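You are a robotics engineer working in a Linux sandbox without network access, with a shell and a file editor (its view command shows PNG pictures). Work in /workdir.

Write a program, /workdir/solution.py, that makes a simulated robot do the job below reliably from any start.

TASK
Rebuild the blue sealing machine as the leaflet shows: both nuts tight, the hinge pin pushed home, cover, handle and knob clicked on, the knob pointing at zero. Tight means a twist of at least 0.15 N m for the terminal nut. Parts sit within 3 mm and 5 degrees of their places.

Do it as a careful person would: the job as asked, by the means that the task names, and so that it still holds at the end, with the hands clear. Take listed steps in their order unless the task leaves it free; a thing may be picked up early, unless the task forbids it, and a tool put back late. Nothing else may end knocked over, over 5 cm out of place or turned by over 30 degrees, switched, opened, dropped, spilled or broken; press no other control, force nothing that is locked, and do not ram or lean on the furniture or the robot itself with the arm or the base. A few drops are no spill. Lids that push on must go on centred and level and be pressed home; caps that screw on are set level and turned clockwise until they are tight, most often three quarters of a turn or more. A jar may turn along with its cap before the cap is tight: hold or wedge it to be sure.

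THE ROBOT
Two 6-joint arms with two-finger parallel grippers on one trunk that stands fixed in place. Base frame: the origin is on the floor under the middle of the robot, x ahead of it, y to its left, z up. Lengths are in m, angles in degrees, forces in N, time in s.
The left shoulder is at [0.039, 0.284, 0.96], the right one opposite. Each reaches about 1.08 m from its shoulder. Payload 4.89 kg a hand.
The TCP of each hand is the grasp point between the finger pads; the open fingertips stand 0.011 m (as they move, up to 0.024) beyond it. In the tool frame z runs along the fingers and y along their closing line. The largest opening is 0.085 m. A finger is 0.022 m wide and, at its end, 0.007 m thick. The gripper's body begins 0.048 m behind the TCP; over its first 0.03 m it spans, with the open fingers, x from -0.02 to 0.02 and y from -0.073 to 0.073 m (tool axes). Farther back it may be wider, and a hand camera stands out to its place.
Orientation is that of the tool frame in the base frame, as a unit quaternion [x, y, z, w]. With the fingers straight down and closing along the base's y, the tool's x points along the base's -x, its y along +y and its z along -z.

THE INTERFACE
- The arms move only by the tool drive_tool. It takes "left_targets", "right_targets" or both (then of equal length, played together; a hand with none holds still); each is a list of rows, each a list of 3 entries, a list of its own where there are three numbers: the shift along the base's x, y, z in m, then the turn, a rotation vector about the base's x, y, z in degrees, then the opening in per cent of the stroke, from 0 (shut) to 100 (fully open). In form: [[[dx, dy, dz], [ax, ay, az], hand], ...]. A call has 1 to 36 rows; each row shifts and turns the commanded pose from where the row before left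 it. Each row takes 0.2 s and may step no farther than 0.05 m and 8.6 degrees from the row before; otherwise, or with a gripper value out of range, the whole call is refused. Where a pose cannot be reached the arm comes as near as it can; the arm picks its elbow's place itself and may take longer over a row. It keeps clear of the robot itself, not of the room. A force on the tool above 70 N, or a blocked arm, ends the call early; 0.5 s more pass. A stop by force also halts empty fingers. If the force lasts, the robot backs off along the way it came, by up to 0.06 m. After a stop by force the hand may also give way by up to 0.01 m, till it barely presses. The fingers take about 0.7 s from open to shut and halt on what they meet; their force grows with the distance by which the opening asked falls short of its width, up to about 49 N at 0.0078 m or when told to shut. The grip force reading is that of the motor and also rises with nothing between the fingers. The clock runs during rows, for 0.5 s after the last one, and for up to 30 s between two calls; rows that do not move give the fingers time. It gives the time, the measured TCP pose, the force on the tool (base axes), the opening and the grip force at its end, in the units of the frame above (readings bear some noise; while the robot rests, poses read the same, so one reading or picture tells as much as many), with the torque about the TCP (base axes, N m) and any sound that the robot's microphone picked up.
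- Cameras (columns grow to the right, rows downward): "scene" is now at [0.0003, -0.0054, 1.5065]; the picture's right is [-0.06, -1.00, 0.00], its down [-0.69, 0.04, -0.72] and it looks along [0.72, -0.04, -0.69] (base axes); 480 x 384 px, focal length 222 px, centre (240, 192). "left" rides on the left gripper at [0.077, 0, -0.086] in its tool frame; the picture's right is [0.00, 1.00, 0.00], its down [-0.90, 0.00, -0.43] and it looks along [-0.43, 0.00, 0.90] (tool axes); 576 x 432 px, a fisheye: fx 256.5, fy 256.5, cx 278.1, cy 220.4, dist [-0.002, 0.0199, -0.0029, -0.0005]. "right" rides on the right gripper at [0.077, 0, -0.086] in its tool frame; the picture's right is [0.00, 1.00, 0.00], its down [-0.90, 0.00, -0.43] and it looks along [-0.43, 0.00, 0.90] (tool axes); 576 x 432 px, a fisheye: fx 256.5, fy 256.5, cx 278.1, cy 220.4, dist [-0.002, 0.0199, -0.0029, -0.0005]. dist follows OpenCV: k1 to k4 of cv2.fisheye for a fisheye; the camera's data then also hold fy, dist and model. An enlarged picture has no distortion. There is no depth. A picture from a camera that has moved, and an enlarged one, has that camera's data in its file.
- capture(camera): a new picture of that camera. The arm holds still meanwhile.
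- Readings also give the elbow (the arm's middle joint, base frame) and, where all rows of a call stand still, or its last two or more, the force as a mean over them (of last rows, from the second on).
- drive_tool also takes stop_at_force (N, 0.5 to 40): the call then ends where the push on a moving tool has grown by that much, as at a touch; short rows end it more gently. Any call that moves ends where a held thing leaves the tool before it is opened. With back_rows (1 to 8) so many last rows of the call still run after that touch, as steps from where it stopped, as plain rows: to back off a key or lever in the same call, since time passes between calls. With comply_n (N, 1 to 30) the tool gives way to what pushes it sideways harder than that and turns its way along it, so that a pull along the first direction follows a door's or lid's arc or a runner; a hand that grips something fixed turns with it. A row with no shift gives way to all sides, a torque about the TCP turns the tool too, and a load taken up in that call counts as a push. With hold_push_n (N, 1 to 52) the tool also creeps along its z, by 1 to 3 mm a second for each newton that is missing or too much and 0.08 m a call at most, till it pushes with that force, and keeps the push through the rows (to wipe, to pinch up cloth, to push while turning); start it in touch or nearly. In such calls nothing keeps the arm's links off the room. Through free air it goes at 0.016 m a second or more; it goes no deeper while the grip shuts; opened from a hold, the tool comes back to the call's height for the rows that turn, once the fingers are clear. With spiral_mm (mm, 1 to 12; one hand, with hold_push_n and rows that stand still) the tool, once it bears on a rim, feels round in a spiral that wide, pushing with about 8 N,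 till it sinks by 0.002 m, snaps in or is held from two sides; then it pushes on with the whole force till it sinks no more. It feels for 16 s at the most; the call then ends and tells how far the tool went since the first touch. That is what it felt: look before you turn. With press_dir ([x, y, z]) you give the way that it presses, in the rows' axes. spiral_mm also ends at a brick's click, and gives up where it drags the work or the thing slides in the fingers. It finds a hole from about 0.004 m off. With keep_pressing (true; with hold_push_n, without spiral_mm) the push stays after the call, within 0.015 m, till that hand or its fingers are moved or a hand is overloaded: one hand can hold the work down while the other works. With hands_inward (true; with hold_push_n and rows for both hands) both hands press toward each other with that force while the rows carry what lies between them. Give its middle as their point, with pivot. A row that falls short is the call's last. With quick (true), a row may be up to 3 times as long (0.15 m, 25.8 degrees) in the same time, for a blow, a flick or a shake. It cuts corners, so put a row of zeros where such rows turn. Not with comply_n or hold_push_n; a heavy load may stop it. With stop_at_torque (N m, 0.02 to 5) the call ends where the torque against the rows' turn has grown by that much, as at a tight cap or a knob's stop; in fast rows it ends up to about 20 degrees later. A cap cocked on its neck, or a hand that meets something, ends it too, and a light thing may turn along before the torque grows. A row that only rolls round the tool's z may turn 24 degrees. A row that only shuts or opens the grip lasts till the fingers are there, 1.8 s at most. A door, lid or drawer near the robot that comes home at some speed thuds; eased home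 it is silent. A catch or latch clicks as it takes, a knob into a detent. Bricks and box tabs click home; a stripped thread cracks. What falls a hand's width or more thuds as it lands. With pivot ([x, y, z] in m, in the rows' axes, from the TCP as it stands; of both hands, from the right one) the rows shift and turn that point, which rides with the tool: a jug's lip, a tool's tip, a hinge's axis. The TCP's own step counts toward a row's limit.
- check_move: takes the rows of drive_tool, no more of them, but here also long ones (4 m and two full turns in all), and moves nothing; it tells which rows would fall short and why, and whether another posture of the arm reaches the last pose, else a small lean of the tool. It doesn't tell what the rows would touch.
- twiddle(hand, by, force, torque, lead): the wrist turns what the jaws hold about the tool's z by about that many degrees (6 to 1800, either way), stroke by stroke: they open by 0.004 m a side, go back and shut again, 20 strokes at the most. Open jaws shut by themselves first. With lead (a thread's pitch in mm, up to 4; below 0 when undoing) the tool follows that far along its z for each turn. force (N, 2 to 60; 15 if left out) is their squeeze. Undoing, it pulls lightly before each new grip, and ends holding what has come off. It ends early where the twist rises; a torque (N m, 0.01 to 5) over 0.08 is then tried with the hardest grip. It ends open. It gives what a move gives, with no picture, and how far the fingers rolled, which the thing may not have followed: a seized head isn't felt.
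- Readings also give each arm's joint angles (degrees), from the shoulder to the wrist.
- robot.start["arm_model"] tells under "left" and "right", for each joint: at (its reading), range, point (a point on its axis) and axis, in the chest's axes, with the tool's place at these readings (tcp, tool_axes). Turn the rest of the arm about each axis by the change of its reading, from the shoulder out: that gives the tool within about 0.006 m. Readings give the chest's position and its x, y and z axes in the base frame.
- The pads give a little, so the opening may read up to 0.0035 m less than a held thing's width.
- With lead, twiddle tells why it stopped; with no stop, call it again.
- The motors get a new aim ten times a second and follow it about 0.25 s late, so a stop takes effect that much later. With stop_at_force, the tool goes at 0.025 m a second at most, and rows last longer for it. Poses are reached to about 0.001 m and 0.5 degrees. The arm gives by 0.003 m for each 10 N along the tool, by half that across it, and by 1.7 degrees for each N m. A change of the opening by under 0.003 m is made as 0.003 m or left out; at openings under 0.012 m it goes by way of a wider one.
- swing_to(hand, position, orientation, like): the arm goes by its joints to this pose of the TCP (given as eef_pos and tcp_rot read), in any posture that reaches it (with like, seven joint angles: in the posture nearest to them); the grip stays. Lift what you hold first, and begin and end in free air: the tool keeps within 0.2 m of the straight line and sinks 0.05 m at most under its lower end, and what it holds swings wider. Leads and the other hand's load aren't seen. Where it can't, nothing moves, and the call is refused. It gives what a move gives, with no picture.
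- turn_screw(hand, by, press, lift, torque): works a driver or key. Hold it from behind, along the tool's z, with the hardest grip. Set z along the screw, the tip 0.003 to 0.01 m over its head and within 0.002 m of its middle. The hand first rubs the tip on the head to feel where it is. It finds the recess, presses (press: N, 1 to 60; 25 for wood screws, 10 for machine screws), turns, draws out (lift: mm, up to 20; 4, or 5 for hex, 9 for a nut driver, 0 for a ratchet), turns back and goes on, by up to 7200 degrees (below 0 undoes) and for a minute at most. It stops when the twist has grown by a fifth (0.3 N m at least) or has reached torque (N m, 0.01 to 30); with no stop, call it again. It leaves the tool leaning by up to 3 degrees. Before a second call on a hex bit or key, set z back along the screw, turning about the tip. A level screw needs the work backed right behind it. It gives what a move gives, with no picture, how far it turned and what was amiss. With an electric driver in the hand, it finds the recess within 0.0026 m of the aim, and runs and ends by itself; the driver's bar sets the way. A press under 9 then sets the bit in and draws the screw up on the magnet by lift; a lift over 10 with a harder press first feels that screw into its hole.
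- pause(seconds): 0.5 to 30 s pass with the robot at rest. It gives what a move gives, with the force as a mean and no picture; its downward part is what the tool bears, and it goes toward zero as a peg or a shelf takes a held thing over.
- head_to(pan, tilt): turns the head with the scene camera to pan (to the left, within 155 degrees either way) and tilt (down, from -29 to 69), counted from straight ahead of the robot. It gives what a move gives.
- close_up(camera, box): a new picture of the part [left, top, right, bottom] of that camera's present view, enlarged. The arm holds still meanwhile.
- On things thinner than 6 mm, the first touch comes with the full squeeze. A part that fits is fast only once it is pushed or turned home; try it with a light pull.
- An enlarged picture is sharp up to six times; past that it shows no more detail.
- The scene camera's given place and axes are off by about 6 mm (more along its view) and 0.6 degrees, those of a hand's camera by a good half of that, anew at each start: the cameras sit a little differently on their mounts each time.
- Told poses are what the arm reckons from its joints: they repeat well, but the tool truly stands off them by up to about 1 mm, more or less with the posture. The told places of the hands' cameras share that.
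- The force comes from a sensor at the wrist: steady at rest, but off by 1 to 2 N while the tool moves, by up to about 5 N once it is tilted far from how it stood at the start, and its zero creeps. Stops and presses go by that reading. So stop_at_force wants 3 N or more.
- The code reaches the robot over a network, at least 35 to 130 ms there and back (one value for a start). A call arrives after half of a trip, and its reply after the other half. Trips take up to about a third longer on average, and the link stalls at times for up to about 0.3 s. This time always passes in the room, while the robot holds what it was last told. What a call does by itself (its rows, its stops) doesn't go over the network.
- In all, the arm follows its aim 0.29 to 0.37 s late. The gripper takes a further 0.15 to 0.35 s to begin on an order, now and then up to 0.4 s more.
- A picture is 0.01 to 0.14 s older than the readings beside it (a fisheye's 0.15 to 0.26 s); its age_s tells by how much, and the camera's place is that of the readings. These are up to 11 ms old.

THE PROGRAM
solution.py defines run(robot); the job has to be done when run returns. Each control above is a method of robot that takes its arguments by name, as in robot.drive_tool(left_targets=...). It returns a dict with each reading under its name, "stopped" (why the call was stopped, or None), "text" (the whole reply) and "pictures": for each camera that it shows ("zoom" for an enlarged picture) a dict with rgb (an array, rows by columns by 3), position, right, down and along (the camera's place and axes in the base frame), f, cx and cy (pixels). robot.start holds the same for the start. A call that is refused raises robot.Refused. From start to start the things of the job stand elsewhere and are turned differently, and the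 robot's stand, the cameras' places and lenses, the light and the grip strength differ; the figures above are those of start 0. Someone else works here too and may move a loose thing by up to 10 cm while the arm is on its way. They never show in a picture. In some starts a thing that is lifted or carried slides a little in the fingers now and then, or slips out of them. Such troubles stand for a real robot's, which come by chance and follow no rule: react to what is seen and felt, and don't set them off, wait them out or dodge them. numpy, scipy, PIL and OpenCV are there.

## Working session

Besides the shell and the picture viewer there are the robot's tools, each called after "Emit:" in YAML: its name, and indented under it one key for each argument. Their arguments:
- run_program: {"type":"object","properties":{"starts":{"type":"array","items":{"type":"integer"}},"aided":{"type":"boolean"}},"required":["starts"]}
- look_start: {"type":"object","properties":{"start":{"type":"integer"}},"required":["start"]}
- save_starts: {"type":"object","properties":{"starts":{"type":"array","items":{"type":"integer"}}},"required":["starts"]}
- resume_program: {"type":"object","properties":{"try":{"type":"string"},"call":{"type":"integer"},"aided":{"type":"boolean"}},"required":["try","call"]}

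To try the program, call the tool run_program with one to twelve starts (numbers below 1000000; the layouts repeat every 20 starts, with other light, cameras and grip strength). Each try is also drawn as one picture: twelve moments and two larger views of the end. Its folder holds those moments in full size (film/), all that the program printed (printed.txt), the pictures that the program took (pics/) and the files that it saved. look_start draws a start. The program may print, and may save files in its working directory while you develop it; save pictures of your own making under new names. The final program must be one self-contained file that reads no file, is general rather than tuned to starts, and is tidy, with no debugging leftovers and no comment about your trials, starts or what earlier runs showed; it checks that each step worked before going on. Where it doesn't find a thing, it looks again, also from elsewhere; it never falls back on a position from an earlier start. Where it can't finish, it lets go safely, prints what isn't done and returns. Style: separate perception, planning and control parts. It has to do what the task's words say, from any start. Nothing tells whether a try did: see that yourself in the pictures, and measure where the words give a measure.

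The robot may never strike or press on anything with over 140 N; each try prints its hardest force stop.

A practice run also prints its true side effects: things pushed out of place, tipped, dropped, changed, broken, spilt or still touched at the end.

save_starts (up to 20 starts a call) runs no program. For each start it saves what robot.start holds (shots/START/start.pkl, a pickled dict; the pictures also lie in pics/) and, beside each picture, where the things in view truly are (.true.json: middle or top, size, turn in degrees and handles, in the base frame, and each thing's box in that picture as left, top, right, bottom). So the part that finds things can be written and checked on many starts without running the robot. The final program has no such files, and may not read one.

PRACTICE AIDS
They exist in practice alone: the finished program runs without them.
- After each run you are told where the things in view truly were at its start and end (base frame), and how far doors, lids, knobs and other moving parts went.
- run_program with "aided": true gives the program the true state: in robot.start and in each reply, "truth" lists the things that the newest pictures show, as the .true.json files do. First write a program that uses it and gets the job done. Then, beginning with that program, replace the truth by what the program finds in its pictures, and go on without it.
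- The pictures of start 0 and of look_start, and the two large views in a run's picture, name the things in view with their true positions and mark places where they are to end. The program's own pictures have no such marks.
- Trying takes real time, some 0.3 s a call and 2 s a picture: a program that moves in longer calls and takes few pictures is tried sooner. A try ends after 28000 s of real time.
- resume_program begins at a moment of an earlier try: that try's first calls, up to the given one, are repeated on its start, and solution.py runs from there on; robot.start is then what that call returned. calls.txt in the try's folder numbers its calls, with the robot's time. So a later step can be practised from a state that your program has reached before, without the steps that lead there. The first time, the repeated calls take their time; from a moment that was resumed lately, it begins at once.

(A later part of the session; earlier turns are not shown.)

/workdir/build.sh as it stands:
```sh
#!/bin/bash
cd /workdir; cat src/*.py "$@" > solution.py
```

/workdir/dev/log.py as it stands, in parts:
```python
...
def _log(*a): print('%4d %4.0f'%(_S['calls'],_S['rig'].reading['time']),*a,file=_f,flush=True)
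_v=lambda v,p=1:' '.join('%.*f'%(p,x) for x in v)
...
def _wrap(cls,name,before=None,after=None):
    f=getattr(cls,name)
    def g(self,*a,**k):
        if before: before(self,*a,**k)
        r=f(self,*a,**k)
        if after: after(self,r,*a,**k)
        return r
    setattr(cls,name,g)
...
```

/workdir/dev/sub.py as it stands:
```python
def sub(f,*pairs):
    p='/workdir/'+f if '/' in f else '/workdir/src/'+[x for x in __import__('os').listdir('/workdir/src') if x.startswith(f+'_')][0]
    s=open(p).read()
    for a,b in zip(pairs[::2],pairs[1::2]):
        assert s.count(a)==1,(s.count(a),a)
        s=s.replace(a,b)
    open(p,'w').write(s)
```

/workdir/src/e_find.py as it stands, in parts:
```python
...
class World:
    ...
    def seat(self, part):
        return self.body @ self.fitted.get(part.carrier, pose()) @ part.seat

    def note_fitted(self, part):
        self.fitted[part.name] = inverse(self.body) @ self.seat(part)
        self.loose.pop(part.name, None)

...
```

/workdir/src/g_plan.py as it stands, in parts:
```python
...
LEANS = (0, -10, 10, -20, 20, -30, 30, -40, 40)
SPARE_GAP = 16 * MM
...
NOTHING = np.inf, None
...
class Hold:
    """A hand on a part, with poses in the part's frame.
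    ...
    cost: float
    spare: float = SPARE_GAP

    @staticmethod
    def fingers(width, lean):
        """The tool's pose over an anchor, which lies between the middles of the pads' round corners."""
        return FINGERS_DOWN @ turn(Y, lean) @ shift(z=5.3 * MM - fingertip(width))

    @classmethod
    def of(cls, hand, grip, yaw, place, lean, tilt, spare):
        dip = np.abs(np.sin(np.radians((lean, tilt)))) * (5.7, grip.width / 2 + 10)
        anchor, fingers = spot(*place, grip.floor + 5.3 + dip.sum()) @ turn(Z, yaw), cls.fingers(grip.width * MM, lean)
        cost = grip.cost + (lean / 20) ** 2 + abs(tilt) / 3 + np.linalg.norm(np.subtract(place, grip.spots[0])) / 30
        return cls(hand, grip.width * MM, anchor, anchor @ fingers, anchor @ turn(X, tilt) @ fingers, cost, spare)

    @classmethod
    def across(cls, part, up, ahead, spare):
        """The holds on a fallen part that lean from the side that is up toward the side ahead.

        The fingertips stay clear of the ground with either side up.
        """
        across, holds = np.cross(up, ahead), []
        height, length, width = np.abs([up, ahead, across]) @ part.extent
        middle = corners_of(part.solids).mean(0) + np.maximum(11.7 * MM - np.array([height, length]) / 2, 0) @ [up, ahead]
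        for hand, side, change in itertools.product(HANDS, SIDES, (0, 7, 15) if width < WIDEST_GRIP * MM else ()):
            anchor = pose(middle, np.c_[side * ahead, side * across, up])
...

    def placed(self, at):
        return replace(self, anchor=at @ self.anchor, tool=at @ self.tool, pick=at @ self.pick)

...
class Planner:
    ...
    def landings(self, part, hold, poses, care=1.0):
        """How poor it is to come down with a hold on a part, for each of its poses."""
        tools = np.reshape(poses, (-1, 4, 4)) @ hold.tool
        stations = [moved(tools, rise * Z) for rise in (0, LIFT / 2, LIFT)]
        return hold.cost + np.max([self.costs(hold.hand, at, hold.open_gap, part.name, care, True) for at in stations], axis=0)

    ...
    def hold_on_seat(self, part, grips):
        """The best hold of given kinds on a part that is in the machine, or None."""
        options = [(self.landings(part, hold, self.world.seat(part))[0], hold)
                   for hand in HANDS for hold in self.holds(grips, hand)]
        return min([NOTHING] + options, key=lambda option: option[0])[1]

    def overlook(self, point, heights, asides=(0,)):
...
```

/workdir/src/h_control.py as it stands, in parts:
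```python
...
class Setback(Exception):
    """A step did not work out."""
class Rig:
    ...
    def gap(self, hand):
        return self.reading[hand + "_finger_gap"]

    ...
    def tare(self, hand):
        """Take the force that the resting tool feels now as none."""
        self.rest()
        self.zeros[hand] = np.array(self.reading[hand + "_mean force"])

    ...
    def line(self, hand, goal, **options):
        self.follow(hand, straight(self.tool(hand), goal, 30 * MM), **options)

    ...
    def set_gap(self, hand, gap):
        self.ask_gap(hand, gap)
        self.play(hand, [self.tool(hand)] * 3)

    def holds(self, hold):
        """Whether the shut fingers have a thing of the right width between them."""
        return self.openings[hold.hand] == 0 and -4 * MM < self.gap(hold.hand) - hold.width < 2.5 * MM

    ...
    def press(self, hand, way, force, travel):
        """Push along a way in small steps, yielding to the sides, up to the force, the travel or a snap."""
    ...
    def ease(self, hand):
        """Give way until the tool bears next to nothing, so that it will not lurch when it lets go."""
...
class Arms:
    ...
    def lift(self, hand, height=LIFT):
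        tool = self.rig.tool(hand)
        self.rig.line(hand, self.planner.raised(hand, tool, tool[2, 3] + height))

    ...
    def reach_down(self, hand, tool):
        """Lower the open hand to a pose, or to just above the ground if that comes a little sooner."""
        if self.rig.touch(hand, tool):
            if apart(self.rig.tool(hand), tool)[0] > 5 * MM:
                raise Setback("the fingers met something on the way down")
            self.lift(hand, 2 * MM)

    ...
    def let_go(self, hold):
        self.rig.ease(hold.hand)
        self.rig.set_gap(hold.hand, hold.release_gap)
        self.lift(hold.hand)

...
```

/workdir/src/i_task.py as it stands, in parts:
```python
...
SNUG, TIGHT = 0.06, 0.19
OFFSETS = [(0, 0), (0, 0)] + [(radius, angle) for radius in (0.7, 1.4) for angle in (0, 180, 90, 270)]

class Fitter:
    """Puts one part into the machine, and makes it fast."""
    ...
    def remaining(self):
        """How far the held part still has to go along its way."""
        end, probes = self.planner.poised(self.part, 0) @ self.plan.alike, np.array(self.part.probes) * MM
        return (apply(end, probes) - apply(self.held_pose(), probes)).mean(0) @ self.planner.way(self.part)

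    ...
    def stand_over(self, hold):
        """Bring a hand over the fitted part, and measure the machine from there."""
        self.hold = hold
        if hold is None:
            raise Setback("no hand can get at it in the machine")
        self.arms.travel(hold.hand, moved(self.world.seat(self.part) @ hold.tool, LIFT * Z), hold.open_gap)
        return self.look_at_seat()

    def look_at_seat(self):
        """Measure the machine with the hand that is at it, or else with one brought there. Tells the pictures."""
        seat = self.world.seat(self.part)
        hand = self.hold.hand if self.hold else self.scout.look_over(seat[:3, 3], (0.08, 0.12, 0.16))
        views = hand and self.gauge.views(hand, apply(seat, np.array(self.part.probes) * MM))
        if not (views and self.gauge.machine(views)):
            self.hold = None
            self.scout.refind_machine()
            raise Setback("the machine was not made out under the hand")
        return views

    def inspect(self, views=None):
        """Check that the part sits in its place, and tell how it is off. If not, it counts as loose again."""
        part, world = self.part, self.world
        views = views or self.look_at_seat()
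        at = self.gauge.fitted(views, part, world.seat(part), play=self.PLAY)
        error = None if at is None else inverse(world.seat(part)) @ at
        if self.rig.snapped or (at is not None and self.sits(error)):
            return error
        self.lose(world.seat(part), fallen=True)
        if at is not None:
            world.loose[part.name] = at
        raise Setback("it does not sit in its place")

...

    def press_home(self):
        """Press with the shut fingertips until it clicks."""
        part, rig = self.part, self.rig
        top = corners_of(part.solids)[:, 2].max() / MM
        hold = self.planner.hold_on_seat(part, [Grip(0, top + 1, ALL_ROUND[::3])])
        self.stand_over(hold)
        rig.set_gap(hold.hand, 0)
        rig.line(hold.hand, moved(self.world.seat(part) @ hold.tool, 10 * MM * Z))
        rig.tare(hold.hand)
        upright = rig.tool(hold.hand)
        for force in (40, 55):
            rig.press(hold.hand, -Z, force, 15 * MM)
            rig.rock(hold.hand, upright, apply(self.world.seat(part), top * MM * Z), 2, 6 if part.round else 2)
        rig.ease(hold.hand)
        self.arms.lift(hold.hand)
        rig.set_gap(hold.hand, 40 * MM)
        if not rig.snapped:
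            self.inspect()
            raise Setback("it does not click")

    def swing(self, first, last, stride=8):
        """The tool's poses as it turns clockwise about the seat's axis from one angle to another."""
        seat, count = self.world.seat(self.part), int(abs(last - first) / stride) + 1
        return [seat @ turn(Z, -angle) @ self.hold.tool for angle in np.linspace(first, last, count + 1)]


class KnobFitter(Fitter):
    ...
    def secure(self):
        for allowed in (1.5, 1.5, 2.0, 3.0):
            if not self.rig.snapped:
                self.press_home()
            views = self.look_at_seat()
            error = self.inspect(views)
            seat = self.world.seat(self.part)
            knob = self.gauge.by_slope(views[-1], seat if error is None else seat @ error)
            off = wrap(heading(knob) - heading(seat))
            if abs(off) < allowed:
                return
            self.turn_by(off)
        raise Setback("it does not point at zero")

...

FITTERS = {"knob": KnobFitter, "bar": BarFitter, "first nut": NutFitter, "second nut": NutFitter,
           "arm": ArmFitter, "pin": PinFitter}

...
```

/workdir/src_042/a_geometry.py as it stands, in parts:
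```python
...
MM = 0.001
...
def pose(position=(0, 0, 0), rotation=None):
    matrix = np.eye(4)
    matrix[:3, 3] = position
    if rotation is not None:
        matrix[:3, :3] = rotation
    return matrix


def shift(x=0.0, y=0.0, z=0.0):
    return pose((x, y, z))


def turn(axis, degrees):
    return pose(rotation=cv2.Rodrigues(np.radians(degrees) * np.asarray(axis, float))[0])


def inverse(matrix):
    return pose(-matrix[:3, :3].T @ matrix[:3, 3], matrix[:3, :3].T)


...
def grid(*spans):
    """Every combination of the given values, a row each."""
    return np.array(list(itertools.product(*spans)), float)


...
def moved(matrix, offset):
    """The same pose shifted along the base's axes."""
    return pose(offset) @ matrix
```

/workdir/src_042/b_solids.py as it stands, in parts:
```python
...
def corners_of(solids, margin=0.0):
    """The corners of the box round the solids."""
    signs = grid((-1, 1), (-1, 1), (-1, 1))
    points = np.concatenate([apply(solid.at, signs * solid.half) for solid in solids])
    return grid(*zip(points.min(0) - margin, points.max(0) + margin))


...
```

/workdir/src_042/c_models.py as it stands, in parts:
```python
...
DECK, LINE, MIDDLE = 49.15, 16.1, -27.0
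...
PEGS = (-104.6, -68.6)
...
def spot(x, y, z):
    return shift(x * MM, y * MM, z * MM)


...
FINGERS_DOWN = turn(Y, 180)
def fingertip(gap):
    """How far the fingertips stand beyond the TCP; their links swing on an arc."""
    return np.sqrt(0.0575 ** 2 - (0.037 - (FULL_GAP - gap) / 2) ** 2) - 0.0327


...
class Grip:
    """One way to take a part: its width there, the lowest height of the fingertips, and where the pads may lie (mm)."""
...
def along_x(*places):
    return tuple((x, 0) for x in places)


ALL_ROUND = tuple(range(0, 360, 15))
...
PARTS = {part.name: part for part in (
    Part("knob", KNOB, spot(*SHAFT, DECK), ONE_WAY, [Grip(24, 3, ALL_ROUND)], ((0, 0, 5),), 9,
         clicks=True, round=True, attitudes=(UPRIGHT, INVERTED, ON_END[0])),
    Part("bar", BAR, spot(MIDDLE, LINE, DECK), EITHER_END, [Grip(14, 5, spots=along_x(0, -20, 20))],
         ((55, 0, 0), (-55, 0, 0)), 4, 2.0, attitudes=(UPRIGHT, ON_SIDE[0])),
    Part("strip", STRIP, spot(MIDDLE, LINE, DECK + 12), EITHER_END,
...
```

```bash
cd /workdir && cp -r src src_ctx10 && cat > /tmp/ed.py <<'EOF'
exec(open('/workdir/dev/sub.py').read())
s=open('/workdir/src/i_task.py').read()
a=s.index('    def press_home(self):'); b=s.index('    def swing(self, first')
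sub('i', s[a:b], '''    def press_home(self):
        """Press on the part's middle, and then harder beside that, until it clicks."""
        top = corners_of(self.part.solids)[:, 2].max() / MM
        for x, y, force in PRESSES:
            self.press_on((x, y, top), force)
            if self.rig.snapped:
                return
        raise Setback("it does not click")

    def press_on(self, point, force):
        """Press with one corner of the shut fingertips, under which the part is free to right itself."""
        rig, hold = self.rig, self.planner.poke(self.part, point)
        error = self.inspect(self.stand_over(hold))
        tool = self.world.seat(self.part) @ shift(*error[:2, 3]) @ hold.tool
        rig.set_gap(hold.hand, 0)
        rig.line(hold.hand, moved(tool, 6 * MM * Z))
        rig.tare(hold.hand)
        rig.press(hold.hand, -Z, force, 15 * MM)
        rig.ease(hold.hand)
        self.arms.lift(hold.hand)
        rig.set_gap(hold.hand, hold.open_gap)

''',
'''OFFSETS = [(0, 0), (0, 0)]''','''PRESSES = (0, 0, 42), (0, -3, 48), (0, 3, 48), (4, 0, 55), (-4, 0, 55)
OFFSETS = [(0, 0), (0, 0)]''',
'''FITTERS = {"knob": KnobFitter, "bar": BarFitter, "first nut": NutFitter, "second nut": NutFitter,
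           "arm": ArmFitter, "pin": PinFitter}''',
'''class HandleFitter(Fitter):
    PLAY = (2, 5, 5)
    ACROSS = [Grip(35.9, 3, (0, 180)), Grip(25.7, -17, (0, 180), along_x(55, 75, 95, 115), cost=3.0)]

    def press_on(self, point, force):
        """Through the arm this bears on the cover's end, and may spring it. A press over the cover's middle shuts it."""
        super().press_on(point, force)
        if not self.rig.snapped:
            super().press_on((MIDDLE - np.mean(PEGS), 0, 0), force)

    def secure(self):
        """Pressing may walk the arm aside in its hinge. Fingers that shut across it bring it back into line."""
        part, world = self.part, self.world
        for allowed in (1.5, 2.0, 2.5, 3.0):
            if not self.rig.snapped:
                self.press_home()
            error = self.inspect()
            in_line = world.body @ PARTS[part.carrier].seat
            if error is None or abs((inverse(in_line) @ world.seat(part) @ error)[1, 3]) < allowed * MM:
                return
            for straightened in (PARTS[part.carrier], part):
                world.note_fitted(straightened)
            self.take_on_seat(self.planner.hold_on_seat(part, self.ACROSS))
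            self.arms.let_go(self.hold)
        raise Setback("the arm under it is out of line")


FITTERS = {"knob": KnobFitter, "bar": BarFitter, "first nut": NutFitter, "second nut": NutFitter,
           "arm": ArmFitter, "pin": PinFitter, "handle": HandleFitter}''',
'''        self.stand_over(hold)
        self.arms.reach_down(hold.hand, self.world.seat(part) @ hold.tool)
        self.rig.tare(hold.hand)
        self.rig.set_gap(hold.hand, 0)
        if not pinch:''','''        self.take_on_seat(hold)
        if not pinch:''',
'''    def look_at_seat(self):''','''    def take_on_seat(self, hold):
        self.stand_over(hold)
        self.arms.reach_down(hold.hand, self.world.seat(self.part) @ hold.tool)
        self.rig.tare(hold.hand)
        self.rig.set_gap(hold.hand, 0)

    def look_at_seat(self):''')
sub('g','''        options = [(self.landings(part, hold, self.world.seat(part))[0], hold)
                   for hand in HANDS for hold in self.holds(grips, hand)]
        return min([NOTHING] + options, key=lambda option: option[0])[1]
''','''        return self.best_on_seat(part, [hold for hand in HANDS for hold in self.holds(grips, hand)])

    def poke(self, part, point):
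        """The best hold that sets a corner of the shut fingertips on a point (mm) of a part in the machine, or None."""
        return self.best_on_seat(part, [Hold.cornered(hand, spot(*point) @ turn(Z, yaw), lean)
                                        for hand in HANDS for yaw in ALL_ROUND[::3] for lean in LEANS if lean])

    def best_on_seat(self, part, holds):
        options = [(self.landings(part, hold, self.world.seat(part))[0], hold) for hold in holds]
        return min([NOTHING] + options, key=lambda option: option[0])[1]
''',
'''    def placed(self, at):
        return replace(self, anchor''','''    @classmethod
    def cornered(cls, hand, anchor, lean):
        """The shut fingers, slanted so that one corner of their tips stands on the anchor."""
        tool = anchor @ FINGERS_DOWN @ turn(X, 6) @ turn(Y, lean)
        corner = min(grid((-11, 11), (-6.6, 6.6), [fingertip(0) / MM]), key=lambda corner: tool[2, :3] @ corner)
        tool = tool @ spot(*-corner)
        return cls(hand, 0.0, anchor, tool, tool, (lean / 20) ** 2, 2.5 * SPARE_GAP)

    def placed(self, at):
        return replace(self, anchor''')
EOF
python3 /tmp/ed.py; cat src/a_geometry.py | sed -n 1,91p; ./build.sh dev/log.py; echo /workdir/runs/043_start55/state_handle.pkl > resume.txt
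```

```text
import copy
import itertools
from dataclasses import dataclass, field, replace

import cv2
import numpy as np
from scipy.spatial import cKDTree
from scipy.spatial.transform import Rotation

MM = 0.001
HANDS = ("left", "right")
X, Y, Z = np.eye(3)


# ======================================================================
# Geometry: a pose is a 4 x 4 matrix, lengths are in m, angles in degrees
# ======================================================================

def unit(v):
    v = np.asarray(v, float)
    return v / np.maximum(np.linalg.norm(v, axis=-1, keepdims=True), 1e-12)


def pose(position=(0, 0, 0), rotation=None):
    matrix = np.eye(4)
    matrix[:3, 3] = position
    if rotation is not None:
        matrix[:3, :3] = rotation
    return matrix


def shift(x=0.0, y=0.0, z=0.0):
    return pose((x, y, z))


def turn(axis, degrees):
    return pose(rotation=cv2.Rodrigues(np.radians(degrees) * np.asarray(axis, float))[0])


def inverse(matrix):
    return pose(-matrix[:3, :3].T @ matrix[:3, 3], matrix[:3, :3].T)


def apply(matrix, points):
    return np.asarray(points, float) @ matrix[:3, :3].T + matrix[:3, 3]


def nudge(step):
    """The pose of a small step: a shift in m, then a rotation vector in radians."""
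    return pose(step[:3], cv2.Rodrigues(np.asarray(step[3:], float))[0])


def step_of(matrix):
    """The reverse of nudge."""
    return np.r_[matrix[:3, 3], Rotation.from_matrix(matrix[:3, :3]).as_rotvec()]


def apart(a, b):
    """The distance and the angle between two poses."""
    step = step_of(inverse(a) @ b)
    return np.linalg.norm(step[:3]), np.degrees(np.linalg.norm(step[3:]))


def heading(matrix):
    return np.degrees(np.arctan2(matrix[1, 0], matrix[0, 0]))


def level(matrix):
    """The upright pose with the same place and heading."""
    return pose(matrix[:3, 3]) @ turn(Z, heading(matrix))


def wrap(degrees):
    return (degrees + 180.0) % 360.0 - 180.0


def grid(*spans):
    """Every combination of the given values, a row each."""
    return np.array(list(itertools.product(*spans)), float)


def between(a, b, share):
    """The pose that share of the way from a to b."""
    return a @ nudge(share * step_of(inverse(a) @ b))


def moved(matrix, offset):
    """The same pose shifted along the base's axes."""
    return pose(offset) @ matrix
```

Emit:
resume_program:
  try: "043_start55"
  call: 546

```text
start 55: the program ran to its end; ended at 955 s after 82 calls; force stops 0; side effects: none; picture: runs/048_start55/film.png
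truly, at the start (base frame, m): sealing machine body middle [0.847, -0.008, 0.781], turned -94.0 degrees; insulating bar middle [0.698, 0.201, 0.736], turned 95.0 degrees; heating strip middle [0.722, 0.033, 0.748], turned -113.0 degrees; pressing arm middle [0.71, -0.213, 0.751], turned 72.0 degrees; hinge pin middle [0.819, -0.189, 0.755], turned -86.0 degrees; terminal nut middle [0.965, 0.246, 0.736], turned -66.0 degrees; terminal nut middle [0.788, 0.207, 0.736], turned 164.0 degrees; strip cover middle [0.84, 0.26, 0.738], turned -89.0 degrees; arm handle middle [0.894, 0.237, 0.737], turned 85.0 degrees; timer knob middle [0.899, -0.289, 0.738], turned -106.0 degrees; year block middle [0.731, -0.452, 0.753], turned -94.0 degrees; pin rest middle [0.819, -0.189, 0.743], turned -86.0 degrees; day block middle [0.786, -0.455, 0.753], turned -94.0 degrees; month block middle [0.728, -0.506, 0.753], turned -94.0 degrees; strip rest middle [0.722, 0.033, 0.738], turned -113.0 degrees
truly, at the end (base frame, m): sealing machine body middle [0.846, -0.008, 0.781], turned -94.0 degrees; pressing arm middle [0.863, -0.008, 0.816], turned -94.0 degrees; hinge pin middle [0.849, -0.118, 0.822], turned -94.0 degrees; strip cover middle [0.864, 0.018, 0.787], turned 86.0 degrees; arm handle middle [0.869, 0.078, 0.838], turned 87.0 degrees; timer knob middle [0.817, 0.024, 0.787], turned -93.0 degrees
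```

```bash
cd /workdir && cat > /tmp/ed.py <<'EOF'
exec(open('/workdir/dev/sub.py').read())
sub('i','error = None if at is None else inverse(world.seat(part)) @ at','error = pose() if at is None else inverse(world.seat(part)) @ at',
'seat if error is None else seat @ error)','seat @ error)',
'if error is None or abs((inverse','if abs((inverse')
EOF
python3 /tmp/ed.py; ./lg 048_start55 all | cut -c1-130 | tail -62;  ./build.sh dev/log.py; echo /workdir/runs/042_start43/state_handle.pkl > resume.txt
```

```text
 547  851 ===== handle real 2 cpu 0
 547  851  plan left lean 10 yaw 0 at 0 0 9 cost 0.2 spare 16 src 0.894 0.239 0.730 86 up 0.0 0.0 1.0    handle
 551  862    f001_loose d -1.4 0.2 0.4 0.0 -0.0 -1.1 sup 0.94 n 53
 554  864    f002_loose d 0.2 0.1 0.3 0.0 -0.0 -0.1 sup 0.98 n 55
 556  868   shut gap 36.1 force 37
 563  874    f003_held d -0.7 -0.4 0.7 -0.0 0.7 -0.3 sup 0.78 n 426
 563  874    f004_held d -0.0 -0.5 0.7 -0.2 1.5 -0.4 sup 0.69 n 427
 563  874    f005_machine d -0.6 0.2 1.1 0.1 0.0 -0.3 sup 0.94 n 63
 563  874    f006_fitted d -0.9 0.7 0.7 -0.1 -0.1 -0.0 sup 0.94 n 96
 563  874    f007_fitted d -0.9 0.7 0.9 -0.1 -0.2 -0.0 sup 0.96 n 94
 567  882   aligned -0.12 0.16 0.24 -0.14 0.16 0.33
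 569  884       -0.2 0.1 6.3 0.2 0.2 0.0 F -0 0 -0 M 0.07 -0.03 0.05 gap 36.1
 570  884       0.0 0.1 4.4 0.2 0.2 0.0 F -0 1 0 M 0.01 -0.02 0.06 gap 36.1
 571  885       -0.1 0.3 2.1 0.2 0.2 0.0 F 0 1 1 M 0.01 0.02 0.05 gap 36.1
 572  886       -0.3 0.3 1.2 0.2 0.3 0.0 F -0 1 2 M 0.08 -0.04 0.04 gap 36.1
 573  887       -0.3 0.3 1.1 0.2 0.3 0.0 F -0 0 4 M 0.13 0.00 0.04 gap 36.1
 574  888       -0.3 0.3 1.1 0.2 0.3 0.0 F -0 0 6 M 0.12 0.03 0.05 gap 36.1
 575  889       -0.3 0.5 0.8 0.2 0.2 0.0 F -1 0 9 M 0.16 0.10 0.03 gap 36.1
 576  890       -0.3 0.6 0.7 0.2 0.1 -0.1 F -1 0 13 M 0.16 0.17 0.02 gap 36.1
 577  890       -0.3 0.6 0.7 0.4 0.2 -0.0 F 0 1 17 M 0.12 0.16 0.03 gap 36.1
 578  891       -0.3 0.6 0.7 0.3 0.1 -0.0 F -0 1 20 M 0.15 0.19 0.03 gap 36.1
 579  892    ! drive_tool stopped: None heard: pop
 579  892       -0.2 0.7 0.7 0.5 0.1 -0.0 F -0 1 21 M 0.13 0.22 0.03 gap 36.1
 580  893    ! drive_tool stopped: None heard: snap
 580  893       -0.2 0.8 0.5 0.4 -0.0 -0.0 F -1 1 24 M 0.16 0.17 0.03 gap 36.1
 581  894       -0.2 1.0 0.4 0.4 -0.2 -0.0 F -1 1 26 M 0.12 0.20 0.02 gap 36.1
 585  903   rocked F -1 1 25
 586  904        F 1 0 15 M 0.02 -0.08 0.05 gap 36.1
 587  904        F 1 0 11 M 0.01 -0.08 0.03 gap 36.1
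 588  905        F 0 1 5 M 0.02 -0.07 0.03 gap 36.1
 589  906        F -0 0 4 M 0.02 -0.09 0.03 gap 36.1
 590  907        F 0 0 3 M 0.05 -0.09 0.03 gap 36.1
 598  920    f008_machine d -1.3 0.5 -0.1 -0.0 0.0 0.0 sup 0.88 n 85
 598  920    f009_fitted d 1.7 0.5 1.2 -0.0 0.0 0.5 sup 0.73 n 462
 598  920    f010_fitted d 2.0 0.7 2.2 -0.3 -2.5 0.7 sup 0.79 n 468
 602  928        F 0 -0 -0 M 0.12 0.10 0.06 gap 0.0
 603  928        F -0 0 -0 M 0.08 0.06 0.03 gap 0.0
 604  929        F -0 -0 -1 M 0.11 0.01 0.04 gap 0.0
 605  930        F -0 0 2 M 0.08 0.04 0.04 gap 0.0
 606  931        F -0 0 5 M 0.10 0.05 0.03 gap 0.0
 607  932        F -1 0 8 M 0.13 0.07 0.04 gap 0.0
 608  933        F -1 0 11 M 0.15 0.06 0.04 gap 0.0
 609  933        F 0 0 14 M 0.14 0.06 0.04 gap 0.0
 610  934        F 0 1 17 M 0.15 0.10 0.03 gap 0.0
 611  935        F -0 1 19 M 0.16 0.12 0.04 gap 0.0
 612  936        F -1 1 22 M 0.20 0.10 0.04 gap 0.0
 613  937        F -1 1 25 M 0.23 0.17 0.03 gap 0.0
 614  938        F -1 1 29 M 0.22 0.16 0.02 gap 0.0
 615  938    ! drive_tool stopped: None heard: snap
 615  938        F -2 2 31 M 0.33 0.23 0.03 gap 0.0
 616  939        F -0 0 20 M 0.26 0.16 0.04 gap 0.0
 617  940        F 1 -0 12 M 0.20 0.08 0.06 gap 0.0
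 618  941        F 1 -0 7 M 0.18 0.04 0.07 gap 0.0
 619  942        F 1 -1 4 M 0.18 0.04 0.05 gap 0.0
 620  943        F 0 -0 4 M 0.13 0.04 0.05 gap 0.0
 626  947    f011_machine d -0.1 0.1 0.2 -0.1 0.0 -0.0 sup 0.87 n 88
 626  947    f012_fitted d 1.7 0.4 0.1 -0.3 -0.1 0.5 sup 0.79 n 468
 626  947    f013_fitted d 2.0 0.5 1.0 -0.3 -2.6 0.9 sup 0.78 n 470
 628  955 END real 242 cpu 10
```

```bash
cd /workdir && rm -f resume.txt && cat > dev/e72.py <<'EOF'


# weak insertion, so that every click comes from press_home; centring always tried once
_pi=Fitter.push_in
def _weak(self, way):
    part, hand, rig = self.part, self.hold.hand, self.rig
    if not part.clicks: return _pi(self, way)
    rig.press(hand, way, 5, self.remaining()+3*MM)
    if self.remaining() > (part.depth-2)*MM and not rig.snapped: return False
    if self.remaining() > part.slack*MM: return _pi(self, way)
    return True
Fitter.push_in=_weak
def _centre(F,r):
    part,world=F.part,F.world
    off=lambda:(lambda e:(inverse(world.body@PARTS['arm'].seat)@world.seat(part)@e)[1,3]*1000)(F.inspect())
    _log('HANDLE before %.1f'%off())
    for p in (PARTS['arm'],part): world.note_fitted(p)
    H=F.planner.hold_on_seat(part,F.ACROSS); _log('HANDLE hold',H and (H.hand,H.width,H.cost))
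    F.take_on_seat(H); _log('HANDLE gap %.1f F'%(F.rig.gap(H.hand)*1000),_v(F.rig.force(H.hand))); F.arms.let_go(H)
    _log('HANDLE after %.1f net %d'%(off(),F.rig.catches))
_wrap(HandleFitter,'secure',None,_centre)
_wrap(Fitter,'press_on',lambda F,p,f:_log('TRIAL',F.part.name,_v(p,0),f))
EOF
./build.sh dev/log.py dev/e72.py
```

```text
(no output)
```

Emit:
run_program:
  starts: [65,66,68,69,70,71,73,74,75,76,77,79]

```text
start 65: the program ran to its end; ended at 1023 s after 685 calls; force stops 0; side effects: none; picture: runs/049_start65/film.png
truly, at the start (base frame, m): sealing machine body middle [0.812, -0.002, 0.781], turned 84.0 degrees; insulating bar middle [0.645, -0.019, 0.736], turned -106.0 degrees; heating strip middle [0.712, 0.001, 0.748], turned -97.0 degrees; pressing arm middle [0.686, -0.235, 0.751], turned -90.0 degrees; hinge pin middle [0.792, -0.25, 0.755], turned -125.0 degrees; terminal nut middle [0.869, 0.301, 0.736], turned 38.0 degrees; terminal nut middle [0.927, 0.179, 0.736], turned 85.0 degrees; strip cover middle [0.806, 0.246, 0.738], turned -86.0 degrees; arm handle middle [0.947, 0.247, 0.737], turned -106.0 degrees; timer knob middle [0.825, -0.388, 0.738], turned 168.0 degrees; pin rest middle [0.791, -0.251, 0.743], turned -125.0 degrees; year block middle [0.702, -0.479, 0.753], turned -96.0 degrees; strip rest middle [0.712, 0.001, 0.738], turned -97.0 degrees; day block middle [0.757, -0.485, 0.753], turned -96.0 degrees; leaflet middle [0.984, -0.132, 0.863], turned -101.0 degrees; month block middle [0.696, -0.534, 0.753], turned -96.0 degrees
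truly, at the end (base frame, m): sealing machine body middle [0.814, -0.002, 0.781], turned 83.0 degrees; insulating bar middle [0.795, -0.027, 0.785], turned -97.0 degrees; heating strip middle [0.795, -0.027, 0.793], turned -97.0 degrees; pressing arm middle [0.798, 0.0, 0.816], turned 83.0 degrees; hinge pin middle [0.818, 0.109, 0.822], turned 83.0 degrees; terminal nut middle [0.805, 0.056, 0.802], turned 114.0 degrees; terminal nut middle [0.784, -0.109, 0.802], turned 45.0 degrees; strip cover middle [0.795, -0.026, 0.787], turned -97.0 degrees; arm handle middle [0.787, -0.086, 0.838], turned -97.0 degrees; timer knob middle [0.841, -0.035, 0.787], turned 83.0 degrees

start 66: the program ran to its end; ended at 1023 s after 649 calls; force stops 0; side effects: none; picture: runs/049_start66/film.png
truly, at the start (base frame, m): sealing machine body middle [0.675, -0.067, 0.781], turned -44.0 degrees; insulating bar middle [0.337, 0.018, 0.736], turned -42.0 degrees; heating strip middle [0.551, -0.109, 0.748], turned -39.0 degrees; pressing arm middle [0.706, -0.288, 0.751], turned 144.0 degrees; hinge pin middle [0.799, -0.232, 0.755], turned -61.0 degrees; terminal nut middle [0.502, 0.186, 0.736], turned 25.0 degrees; terminal nut middle [0.493, 0.082, 0.736], turned 180.0 degrees; strip cover middle [0.412, 0.044, 0.738], turned -71.0 degrees; arm handle middle [0.56, 0.242, 0.737], turned 90.0 degrees; timer knob middle [0.911, -0.163, 0.738], turned -136.0 degrees; pin rest middle [0.799, -0.233, 0.743], turned -61.0 degrees; strip rest middle [0.551, -0.109, 0.738], turned -39.0 degrees; leaflet middle [0.791, 0.097, 0.863], turned -40.0 degrees; year block middle [0.965, -0.393, 0.753], turned -40.0 degrees; day block middle [1.0, -0.351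, 0.753], turned -40.0 degrees
truly, at the end (base frame, m): sealing machine body middle [0.675, -0.067, 0.781], turned -44.0 degrees; heating strip middle [0.667, -0.037, 0.793], turned -44.0 degrees; pressing arm middle [0.686, -0.054, 0.816], turned -44.0 degrees; hinge pin middle [0.761, -0.136, 0.822], turned -44.0 degrees; terminal nut middle [0.607, 0.021, 0.802], turned 118.0 degrees; strip cover middle [0.667, -0.036, 0.787], turned 136.0 degrees; arm handle middle [0.624, 0.005, 0.838], turned -44.0 degrees; timer knob middle [0.632, -0.068, 0.787], turned -43.0 degrees

start 68: the program ran to its end; ended at 1117 s after 690 calls; force stops 0; side effects: none; picture: runs/049_start68/film.png
truly, at the start (base frame, m): sealing machine body middle [0.744, -0.02, 0.781], turned -38.0 degrees; insulating bar middle [0.523, -0.044, 0.736], turned -39.0 degrees; heating strip middle [0.671, -0.121, 0.748], turned -42.0 degrees; pressing arm middle [0.882, -0.275, 0.751], turned -44.0 degrees; hinge pin middle [0.895, -0.169, 0.755], turned -12.0 degrees; terminal nut middle [0.597, 0.164, 0.736], turned -50.0 degrees; terminal nut middle [0.571, 0.073, 0.736], turned -43.0 degrees; strip cover middle [0.53, 0.015, 0.738], turned -48.0 degrees; arm handle middle [0.608, 0.259, 0.737], turned 64.0 degrees; timer knob middle [0.957, -0.244, 0.738], turned -2.0 degrees; strip rest middle [0.671, -0.121, 0.738], turned -42.0 degrees
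truly, at the end (base frame, m): sealing machine body middle [0.744, -0.019, 0.781], turned -38.0 degrees; heating strip middle [0.732, 0.011, 0.793], turned -38.0 degrees; pressing arm middle [0.753, -0.005, 0.816], turned -38.0 degrees; hinge pin middle [0.837, -0.079, 0.822], turned -38.0 degrees; terminal nut middle [0.667, 0.062, 0.802], turned -96.0 degrees; strip cover middle [0.733, 0.011, 0.787], turned -38.0 degrees; arm handle middle [0.686, 0.049, 0.838], turned -39.0 degrees; timer knob middle [0.701, -0.024, 0.787], turned -38.0 degrees

start 69: the program ran to its end; ended at 3939 s after 3040 calls; force stops 0; side effects: none; picture: runs/049_start69/film.png
truly, at the start (base frame, m): sealing machine body middle [0.799, -0.035, 0.781], turned -44.0 degrees; insulating bar middle [0.491, 0.089, 0.736], turned -28.0 degrees; heating strip middle [0.689, -0.069, 0.748], turned -49.0 degrees; pressing arm middle [0.836, -0.25, 0.751], turned -46.0 degrees; hinge pin middle [0.944, -0.15, 0.755], turned -52.0 degrees; terminal nut middle [0.711, 0.161, 0.736], turned -40.0 degrees; terminal nut middle [0.67, 0.191, 0.736], turned 158.0 degrees; strip cover middle [0.55, 0.168, 0.738], turned -47.0 degrees; arm handle middle [0.73, 0.278, 0.737], turned 175.0 degrees; timer knob middle [1.002, -0.215, 0.738], turned 174.0 degrees; strip rest middle [0.689, -0.069, 0.738], turned -49.0 degrees
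truly, at the end (base frame, m): sealing machine body middle [0.799, -0.036, 0.781], turned -44.0 degrees; heating strip middle [0.79, -0.006, 0.793], turned 136.0 degrees; pressing arm middle [0.863, 0.045, 0.749], turned 134.0 degrees; hinge pin middle [0.944, -0.15, 0.755], turned -52.0 degrees; terminal nut middle [0.73, 0.052, 0.802], turned -102.0 degrees; terminal nut middle [0.85, -0.063, 0.802], turned 120.0 degrees; strip cover middle [0.79, -0.005, 0.787], turned 136.0 degrees; arm handle middle [0.73, 0.278, 0.737], turned 175.0 degrees; timer knob middle [0.755, -0.037, 0.787], turned -45.0 degrees
arm: it does not go in
arm: it does not go in
arm: it does not go in
arm: it does not go in
arm: it does not go in
arm: it does not go in
arm: it does not go in
arm: it does not go in
arm: it does not go in
arm: it is not made out between the fingers
arm: it does not sit in its place
arm: it does not sit in its place
arm: it does not sit in its place
arm: it does not sit in its place
arm: it is not made out between the fingers
arm: no hand can take it where it lies
Gave up, because the arm could not be fitted. Not done: arm, pin, handle.

start 70: the program ran to its end; ended at 1033 s after 680 calls; force stops 0; side effects: none; picture: runs/049_start70/film.png
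truly, at the start (base frame, m): sealing machine body middle [0.817, -0.077, 0.781], turned -47.0 degrees; insulating bar middle [0.541, 0.061, 0.736], turned 116.0 degrees; heating strip middle [0.632, -0.109, 0.748], turned -49.0 degrees; pressing arm middle [0.862, -0.299, 0.751], turned -58.0 degrees; hinge pin middle [1.021, -0.188, 0.755], turned -57.0 degrees; terminal nut middle [0.61, 0.154, 0.736], turned -95.0 degrees; terminal nut middle [0.694, 0.075, 0.736], turned -110.0 degrees; strip cover middle [0.562, 0.125, 0.738], turned -51.0 degrees; arm handle middle [0.751, 0.304, 0.737], turned 109.0 degrees; timer knob middle [0.949, -0.258, 0.738], turned -164.0 degrees; strip rest middle [0.632, -0.109, 0.738], turned -49.0 degrees
truly, at the end (base frame, m): sealing machine body middle [0.817, -0.077, 0.781], turned -46.0 degrees; heating strip middle [0.809, -0.047, 0.793], turned 133.0 degrees; pressing arm middle [0.828, -0.065, 0.816], turned -47.0 degrees; hinge pin middle [0.9, -0.15, 0.822], turned -47.0 degrees; terminal nut middle [0.752, 0.013, 0.802], turned -170.0 degrees; strip cover middle [0.81, -0.047, 0.787], turned 134.0 degrees; arm handle middle [0.769, -0.003, 0.838], turned 134.0 degrees; timer knob middle [0.774, -0.077, 0.787], turned -46.0 degrees

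start 71: the program ran to its end; ended at 1096 s after 724 calls; force stops 0; side effects: none; picture: runs/049_start71/film.png
truly, at the start (base frame, m): sealing machine body middle [0.882, -0.09, 0.781], turned -100.0 degrees; insulating bar middle [0.975, 0.245, 0.736], turned -25.0 degrees; heating strip middle [0.751, -0.017, 0.748], turned -86.0 degrees; pressing arm middle [0.724, -0.264, 0.751], turned -76.0 degrees; hinge pin middle [0.864, -0.302, 0.755], turned -116.0 degrees; terminal nut middle [0.879, 0.147, 0.736], turned 63.0 degrees; terminal nut middle [0.834, 0.097, 0.736], turned 86.0 degrees; strip cover middle [0.791, 0.214, 0.738], turned -20.0 degrees; arm handle middle [0.952, 0.131, 0.737], turned -94.0 degrees; timer knob middle [0.796, -0.419, 0.738], turned 174.0 degrees; strip rest middle [0.751, -0.017, 0.738], turned -86.0 degrees; year block middle [0.778, -0.527, 0.753], turned -94.0 degrees; pin rest middle [0.863, -0.303, 0.743], turned -116.0 degrees
truly, at the end (base frame, m): sealing machine body middle [0.881, -0.09, 0.781], turned -100.0 degrees; insulating bar middle [0.902, -0.066, 0.785], turned -100.0 degrees; heating strip middle [0.901, -0.067, 0.793], turned -100.0 degrees; pressing arm middle [0.897, -0.092, 0.816], turned -100.0 degrees; hinge pin middle [0.872, -0.2, 0.822], turned -100.0 degrees; terminal nut middle [0.916, 0.016, 0.802], turned 31.0 degrees; terminal nut middle [0.887, -0.148, 0.802], turned 17.0 degrees; strip cover middle [0.901, -0.066, 0.787], turned 80.0 degrees; arm handle middle [0.913, -0.007, 0.838], turned -100.0 degrees; timer knob middle [0.855, -0.055, 0.787], turned -99.0 degrees

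start 73: the program ran to its end; ended at 1094 s after 730 calls; force stops 0; side effects: none; picture: runs/049_start73/film.png
truly, at the start (base frame, m): sealing machine body middle [0.872, -0.082, 0.781], turned -92.0 degrees; insulating bar middle [0.72, 0.21, 0.736], turned -82.0 degrees; heating strip middle [0.749, -0.05, 0.748], turned -91.0 degrees; pressing arm middle [0.745, -0.29, 0.751], turned 84.0 degrees; hinge pin middle [0.92, -0.258, 0.755], turned -86.0 degrees; terminal nut middle [0.91, 0.174, 0.736], turned -39.0 degrees; terminal nut middle [0.708, 0.078, 0.736], turned 121.0 degrees; strip cover middle [0.843, 0.233, 0.738], turned -88.0 degrees; arm handle middle [1.016, 0.239, 0.737], turned -121.0 degrees; timer knob middle [0.98, -0.374, 0.738], turned 35.0 degrees; year block middle [0.839, -0.514, 0.753], turned -85.0 degrees; day block middle [0.893, -0.509, 0.753], turned -85.0 degrees; month block middle [0.844, -0.569, 0.753], turned -85.0 degrees; pin rest middle [0.92, -0.259, 0.743], turned -86.0 degrees; month block middle [0.898, -0.564, 0.753], turned -85.0 degrees; type board middle [0.871, -0.567, 0.734], turned -85.0 degrees
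truly, at the end (base frame, m): sealing machine body middle [0.874, -0.079, 0.781], turned -93.0 degrees; pressing arm middle [0.89, -0.079, 0.816], turned -93.0 degrees; hinge pin middle [0.878, -0.189, 0.822], turned -94.0 degrees; strip cover middle [0.891, -0.053, 0.787], turned -93.0 degrees; arm handle middle [0.895, 0.007, 0.838], turned -92.0 degrees; timer knob middle [0.844, -0.047, 0.787], turned -93.0 degrees

start 74: the program ran to its end; ended at 988 s after 656 calls; force stops 0; side effects: none; picture: runs/049_start74/film.png
truly, at the start (base frame, m): sealing machine body middle [0.676, -0.016, 0.781], turned -39.0 degrees; insulating bar middle [0.406, -0.048, 0.736], turned -34.0 degrees; heating strip middle [0.514, -0.041, 0.748], turned -23.0 degrees; pressing arm middle [0.734, -0.239, 0.751], turned -65.0 degrees; hinge pin middle [0.813, -0.135, 0.755], turned -40.0 degrees; terminal nut middle [0.442, 0.181, 0.736], turned 2.0 degrees; terminal nut middle [0.567, 0.205, 0.736], turned -140.0 degrees; strip cover middle [0.347, 0.067, 0.738], turned -105.0 degrees; arm handle middle [0.528, 0.26, 0.737], turned 99.0 degrees; timer knob middle [0.877, -0.322, 0.738], turned 126.0 degrees; strip rest middle [0.514, -0.041, 0.738], turned -23.0 degrees; leaflet middle [0.812, 0.106, 0.863], turned -38.0 degrees; pin rest middle [0.814, -0.135, 0.743], turned -40.0 degrees
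truly, at the end (base frame, m): sealing machine body middle [0.676, -0.014, 0.781], turned -39.0 degrees; heating strip middle [0.665, 0.016, 0.793], turned -39.0 degrees; pressing arm middle [0.686, 0.0, 0.816], turned -39.0 degrees; hinge pin middle [0.768, -0.075, 0.822], turned -39.0 degrees; terminal nut middle [0.6, 0.068, 0.802], turned -143.0 degrees; strip cover middle [0.665, 0.016, 0.787], turned 141.0 degrees; arm handle middle [0.619, 0.053, 0.838], turned -39.0 degrees; timer knob middle [0.633, -0.019, 0.787], turned -39.0 degrees

start 75: the program ran to its end; ended at 1194 s after 739 calls; force stops 0; side effects: none; picture: runs/049_start75/film.png
truly, at the start (base frame, m): sealing machine body middle [0.847, -0.008, 0.781], turned -94.0 degrees; insulating bar middle [0.698, 0.201, 0.736], turned 95.0 degrees; heating strip middle [0.722, 0.033, 0.748], turned -113.0 degrees; pressing arm middle [0.71, -0.213, 0.751], turned 72.0 degrees; hinge pin middle [0.819, -0.189, 0.755], turned -86.0 degrees; terminal nut middle [0.965, 0.246, 0.736], turned -66.0 degrees; terminal nut middle [0.788, 0.208, 0.736], turned 164.0 degrees; strip cover middle [0.84, 0.26, 0.738], turned -89.0 degrees; arm handle middle [0.894, 0.238, 0.737], turned 85.0 degrees; timer knob middle [0.899, -0.289, 0.738], turned -106.0 degrees; year block middle [0.731, -0.451, 0.753], turned -94.0 degrees; day block middle [0.786, -0.455, 0.753], turned -94.0 degrees; pin rest middle [0.819, -0.189, 0.743], turned -86.0 degrees; month block middle [0.728, -0.506, 0.753], turned -94.0 degrees; month block middle [0.783, -0.51, 0.753], turned -94.0 degrees; type board middle [0.755, -0.508, 0.734], turned -94.0 degrees
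truly, at the end (base frame, m): sealing machine body middle [0.846, -0.008, 0.781], turned -93.0 degrees; heating strip middle [0.863, 0.019, 0.793], turned 87.0 degrees; pressing arm middle [0.863, -0.008, 0.816], turned -93.0 degrees; hinge pin middle [0.851, -0.118, 0.822], turned -93.0 degrees; terminal nut middle [0.868, 0.101, 0.802], turned -125.0 degrees; strip cover middle [0.864, 0.019, 0.787], turned 87.0 degrees; arm handle middle [0.867, 0.078, 0.838], turned 87.0 degrees; timer knob middle [0.817, 0.024, 0.787], turned -93.0 degrees
strip: the left arm was stopped (stopped in row 4 (left hand): the held thing left the tool; the commanded pose is now the measured one)

start 76: the program ran to its end; ended at 1368 s after 833 calls; force stops 0; side effects: none; picture: runs/049_start76/film.png
truly, at the start (base frame, m): sealing machine body middle [0.86, 0.032, 0.781], turned -91.0 degrees; insulating bar middle [0.744, 0.228, 0.736], turned -178.0 degrees; heating strip middle [0.722, 0.044, 0.748], turned -94.0 degrees; pressing arm middle [0.743, -0.206, 0.751], turned -98.0 degrees; hinge pin middle [0.836, -0.221, 0.755], turned -111.0 degrees; terminal nut middle [0.898, 0.361, 0.736], turned 93.0 degrees; terminal nut middle [0.892, 0.258, 0.736], turned 123.0 degrees; strip cover middle [0.78, 0.319, 0.738], turned -69.0 degrees; arm handle middle [1.009, 0.336, 0.737], turned -148.0 degrees; timer knob middle [1.005, -0.229, 0.738], turned -136.0 degrees; pin rest middle [0.836, -0.222, 0.743], turned -111.0 degrees; strip rest middle [0.722, 0.044, 0.738], turned -94.0 degrees; year block middle [0.789, -0.428, 0.753], turned -89.0 degrees; day block middle [0.844, -0.426, 0.753], turned -89.0 degrees; month block middle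 [0.791, -0.483, 0.753], turned -89.0 degrees
truly, at the end (base frame, m): sealing machine body middle [0.858, 0.031, 0.781], turned -92.0 degrees; heating strip middle [0.875, 0.058, 0.793], turned 88.0 degrees; pressing arm middle [0.875, 0.031, 0.816], turned -92.0 degrees; hinge pin middle [0.865, -0.079, 0.822], turned -92.0 degrees; terminal nut middle [0.878, 0.141, 0.802], turned 49.0 degrees; strip cover middle [0.875, 0.058, 0.787], turned -92.0 degrees; arm handle middle [0.878, 0.117, 0.838], turned -91.0 degrees; timer knob middle [0.828, 0.062, 0.787], turned -92.0 degrees
knob: the right arm was stopped (stopped in row 14 (right hand): the held thing left the tool; the commanded pose is now the measured one)

start 77: the program ran to its end; ended at 1062 s after 678 calls; force stops 0; side effects: none; picture: runs/049_start77/film.png
truly, at the start (base frame, m): sealing machine body middle [0.847, 0.076, 0.781], turned -82.0 degrees; insulating bar middle [0.685, 0.047, 0.736], turned 92.0 degrees; heating strip middle [0.724, 0.112, 0.748], turned -87.0 degrees; pressing arm middle [0.855, -0.206, 0.751], turned -2.0 degrees; hinge pin middle [0.83, -0.126, 0.755], turned -106.0 degrees; terminal nut middle [1.01, 0.376, 0.736], turned -78.0 degrees; terminal nut middle [0.841, 0.29, 0.736], turned 120.0 degrees; strip cover middle [0.708, 0.339, 0.738], turned 95.0 degrees; arm handle middle [0.819, 0.38, 0.737], turned -12.0 degrees; timer knob middle [0.922, -0.287, 0.738], turned -104.0 degrees; strip rest middle [0.724, 0.112, 0.738], turned -87.0 degrees; pin rest middle [0.83, -0.126, 0.743], turned -106.0 degrees
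truly, at the end (base frame, m): sealing machine body middle [0.847, 0.076, 0.781], turned -81.0 degrees; heating strip middle [0.858, 0.105, 0.793], turned 99.0 degrees; pressing arm middle [0.863, 0.08, 0.816], turned -81.0 degrees; hinge pin middle [0.874, -0.031, 0.822], turned -82.0 degrees; terminal nut middle [0.845, 0.187, 0.802], turned -169.0 degrees; strip cover middle [0.858, 0.105, 0.787], turned 99.0 degrees; arm handle middle [0.85, 0.165, 0.838], turned -81.0 degrees; timer knob middle [0.811, 0.101, 0.787], turned -81.0 degrees

start 79: the program ran to its end; ended at 1071 s after 714 calls; force stops 0; side effects: none; picture: runs/049_start79/film.png
truly, at the start (base frame, m): sealing machine body middle [0.849, -0.072, 0.781], turned -99.0 degrees; insulating bar middle [0.691, 0.187, 0.736], turned -96.0 degrees; heating strip middle [0.728, -0.017, 0.748], turned -83.0 degrees; pressing arm middle [0.704, -0.254, 0.751], turned -113.0 degrees; hinge pin middle [0.828, -0.25, 0.755], turned -97.0 degrees; terminal nut middle [0.75, 0.136, 0.736], turned -144.0 degrees; terminal nut middle [0.905, 0.092, 0.736], turned -162.0 degrees; strip cover middle [0.763, 0.23, 0.738], turned 92.0 degrees; arm handle middle [0.885, 0.201, 0.737], turned -91.0 degrees; timer knob middle [0.859, -0.351, 0.738], turned 11.0 degrees; pin rest middle [0.828, -0.251, 0.743], turned -97.0 degrees; strip rest middle [0.728, -0.017, 0.738], turned -83.0 degrees
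truly, at the end (base frame, m): sealing machine body middle [0.847, -0.072, 0.781], turned -99.0 degrees; heating strip middle [0.867, -0.048, 0.793], turned -99.0 degrees; pressing arm middle [0.863, -0.074, 0.816], turned -99.0 degrees; hinge pin middle [0.84, -0.183, 0.822], turned -99.0 degrees; terminal nut middle [0.854, -0.13, 0.802], turned 124.0 degrees; terminal nut middle [0.88, 0.034, 0.802], turned -129.0 degrees; strip cover middle [0.867, -0.048, 0.787], turned 81.0 degrees; arm handle middle [0.876, 0.011, 0.838], turned -99.0 degrees; timer knob middle [0.821, -0.038, 0.787], turned -99.0 degrees
```

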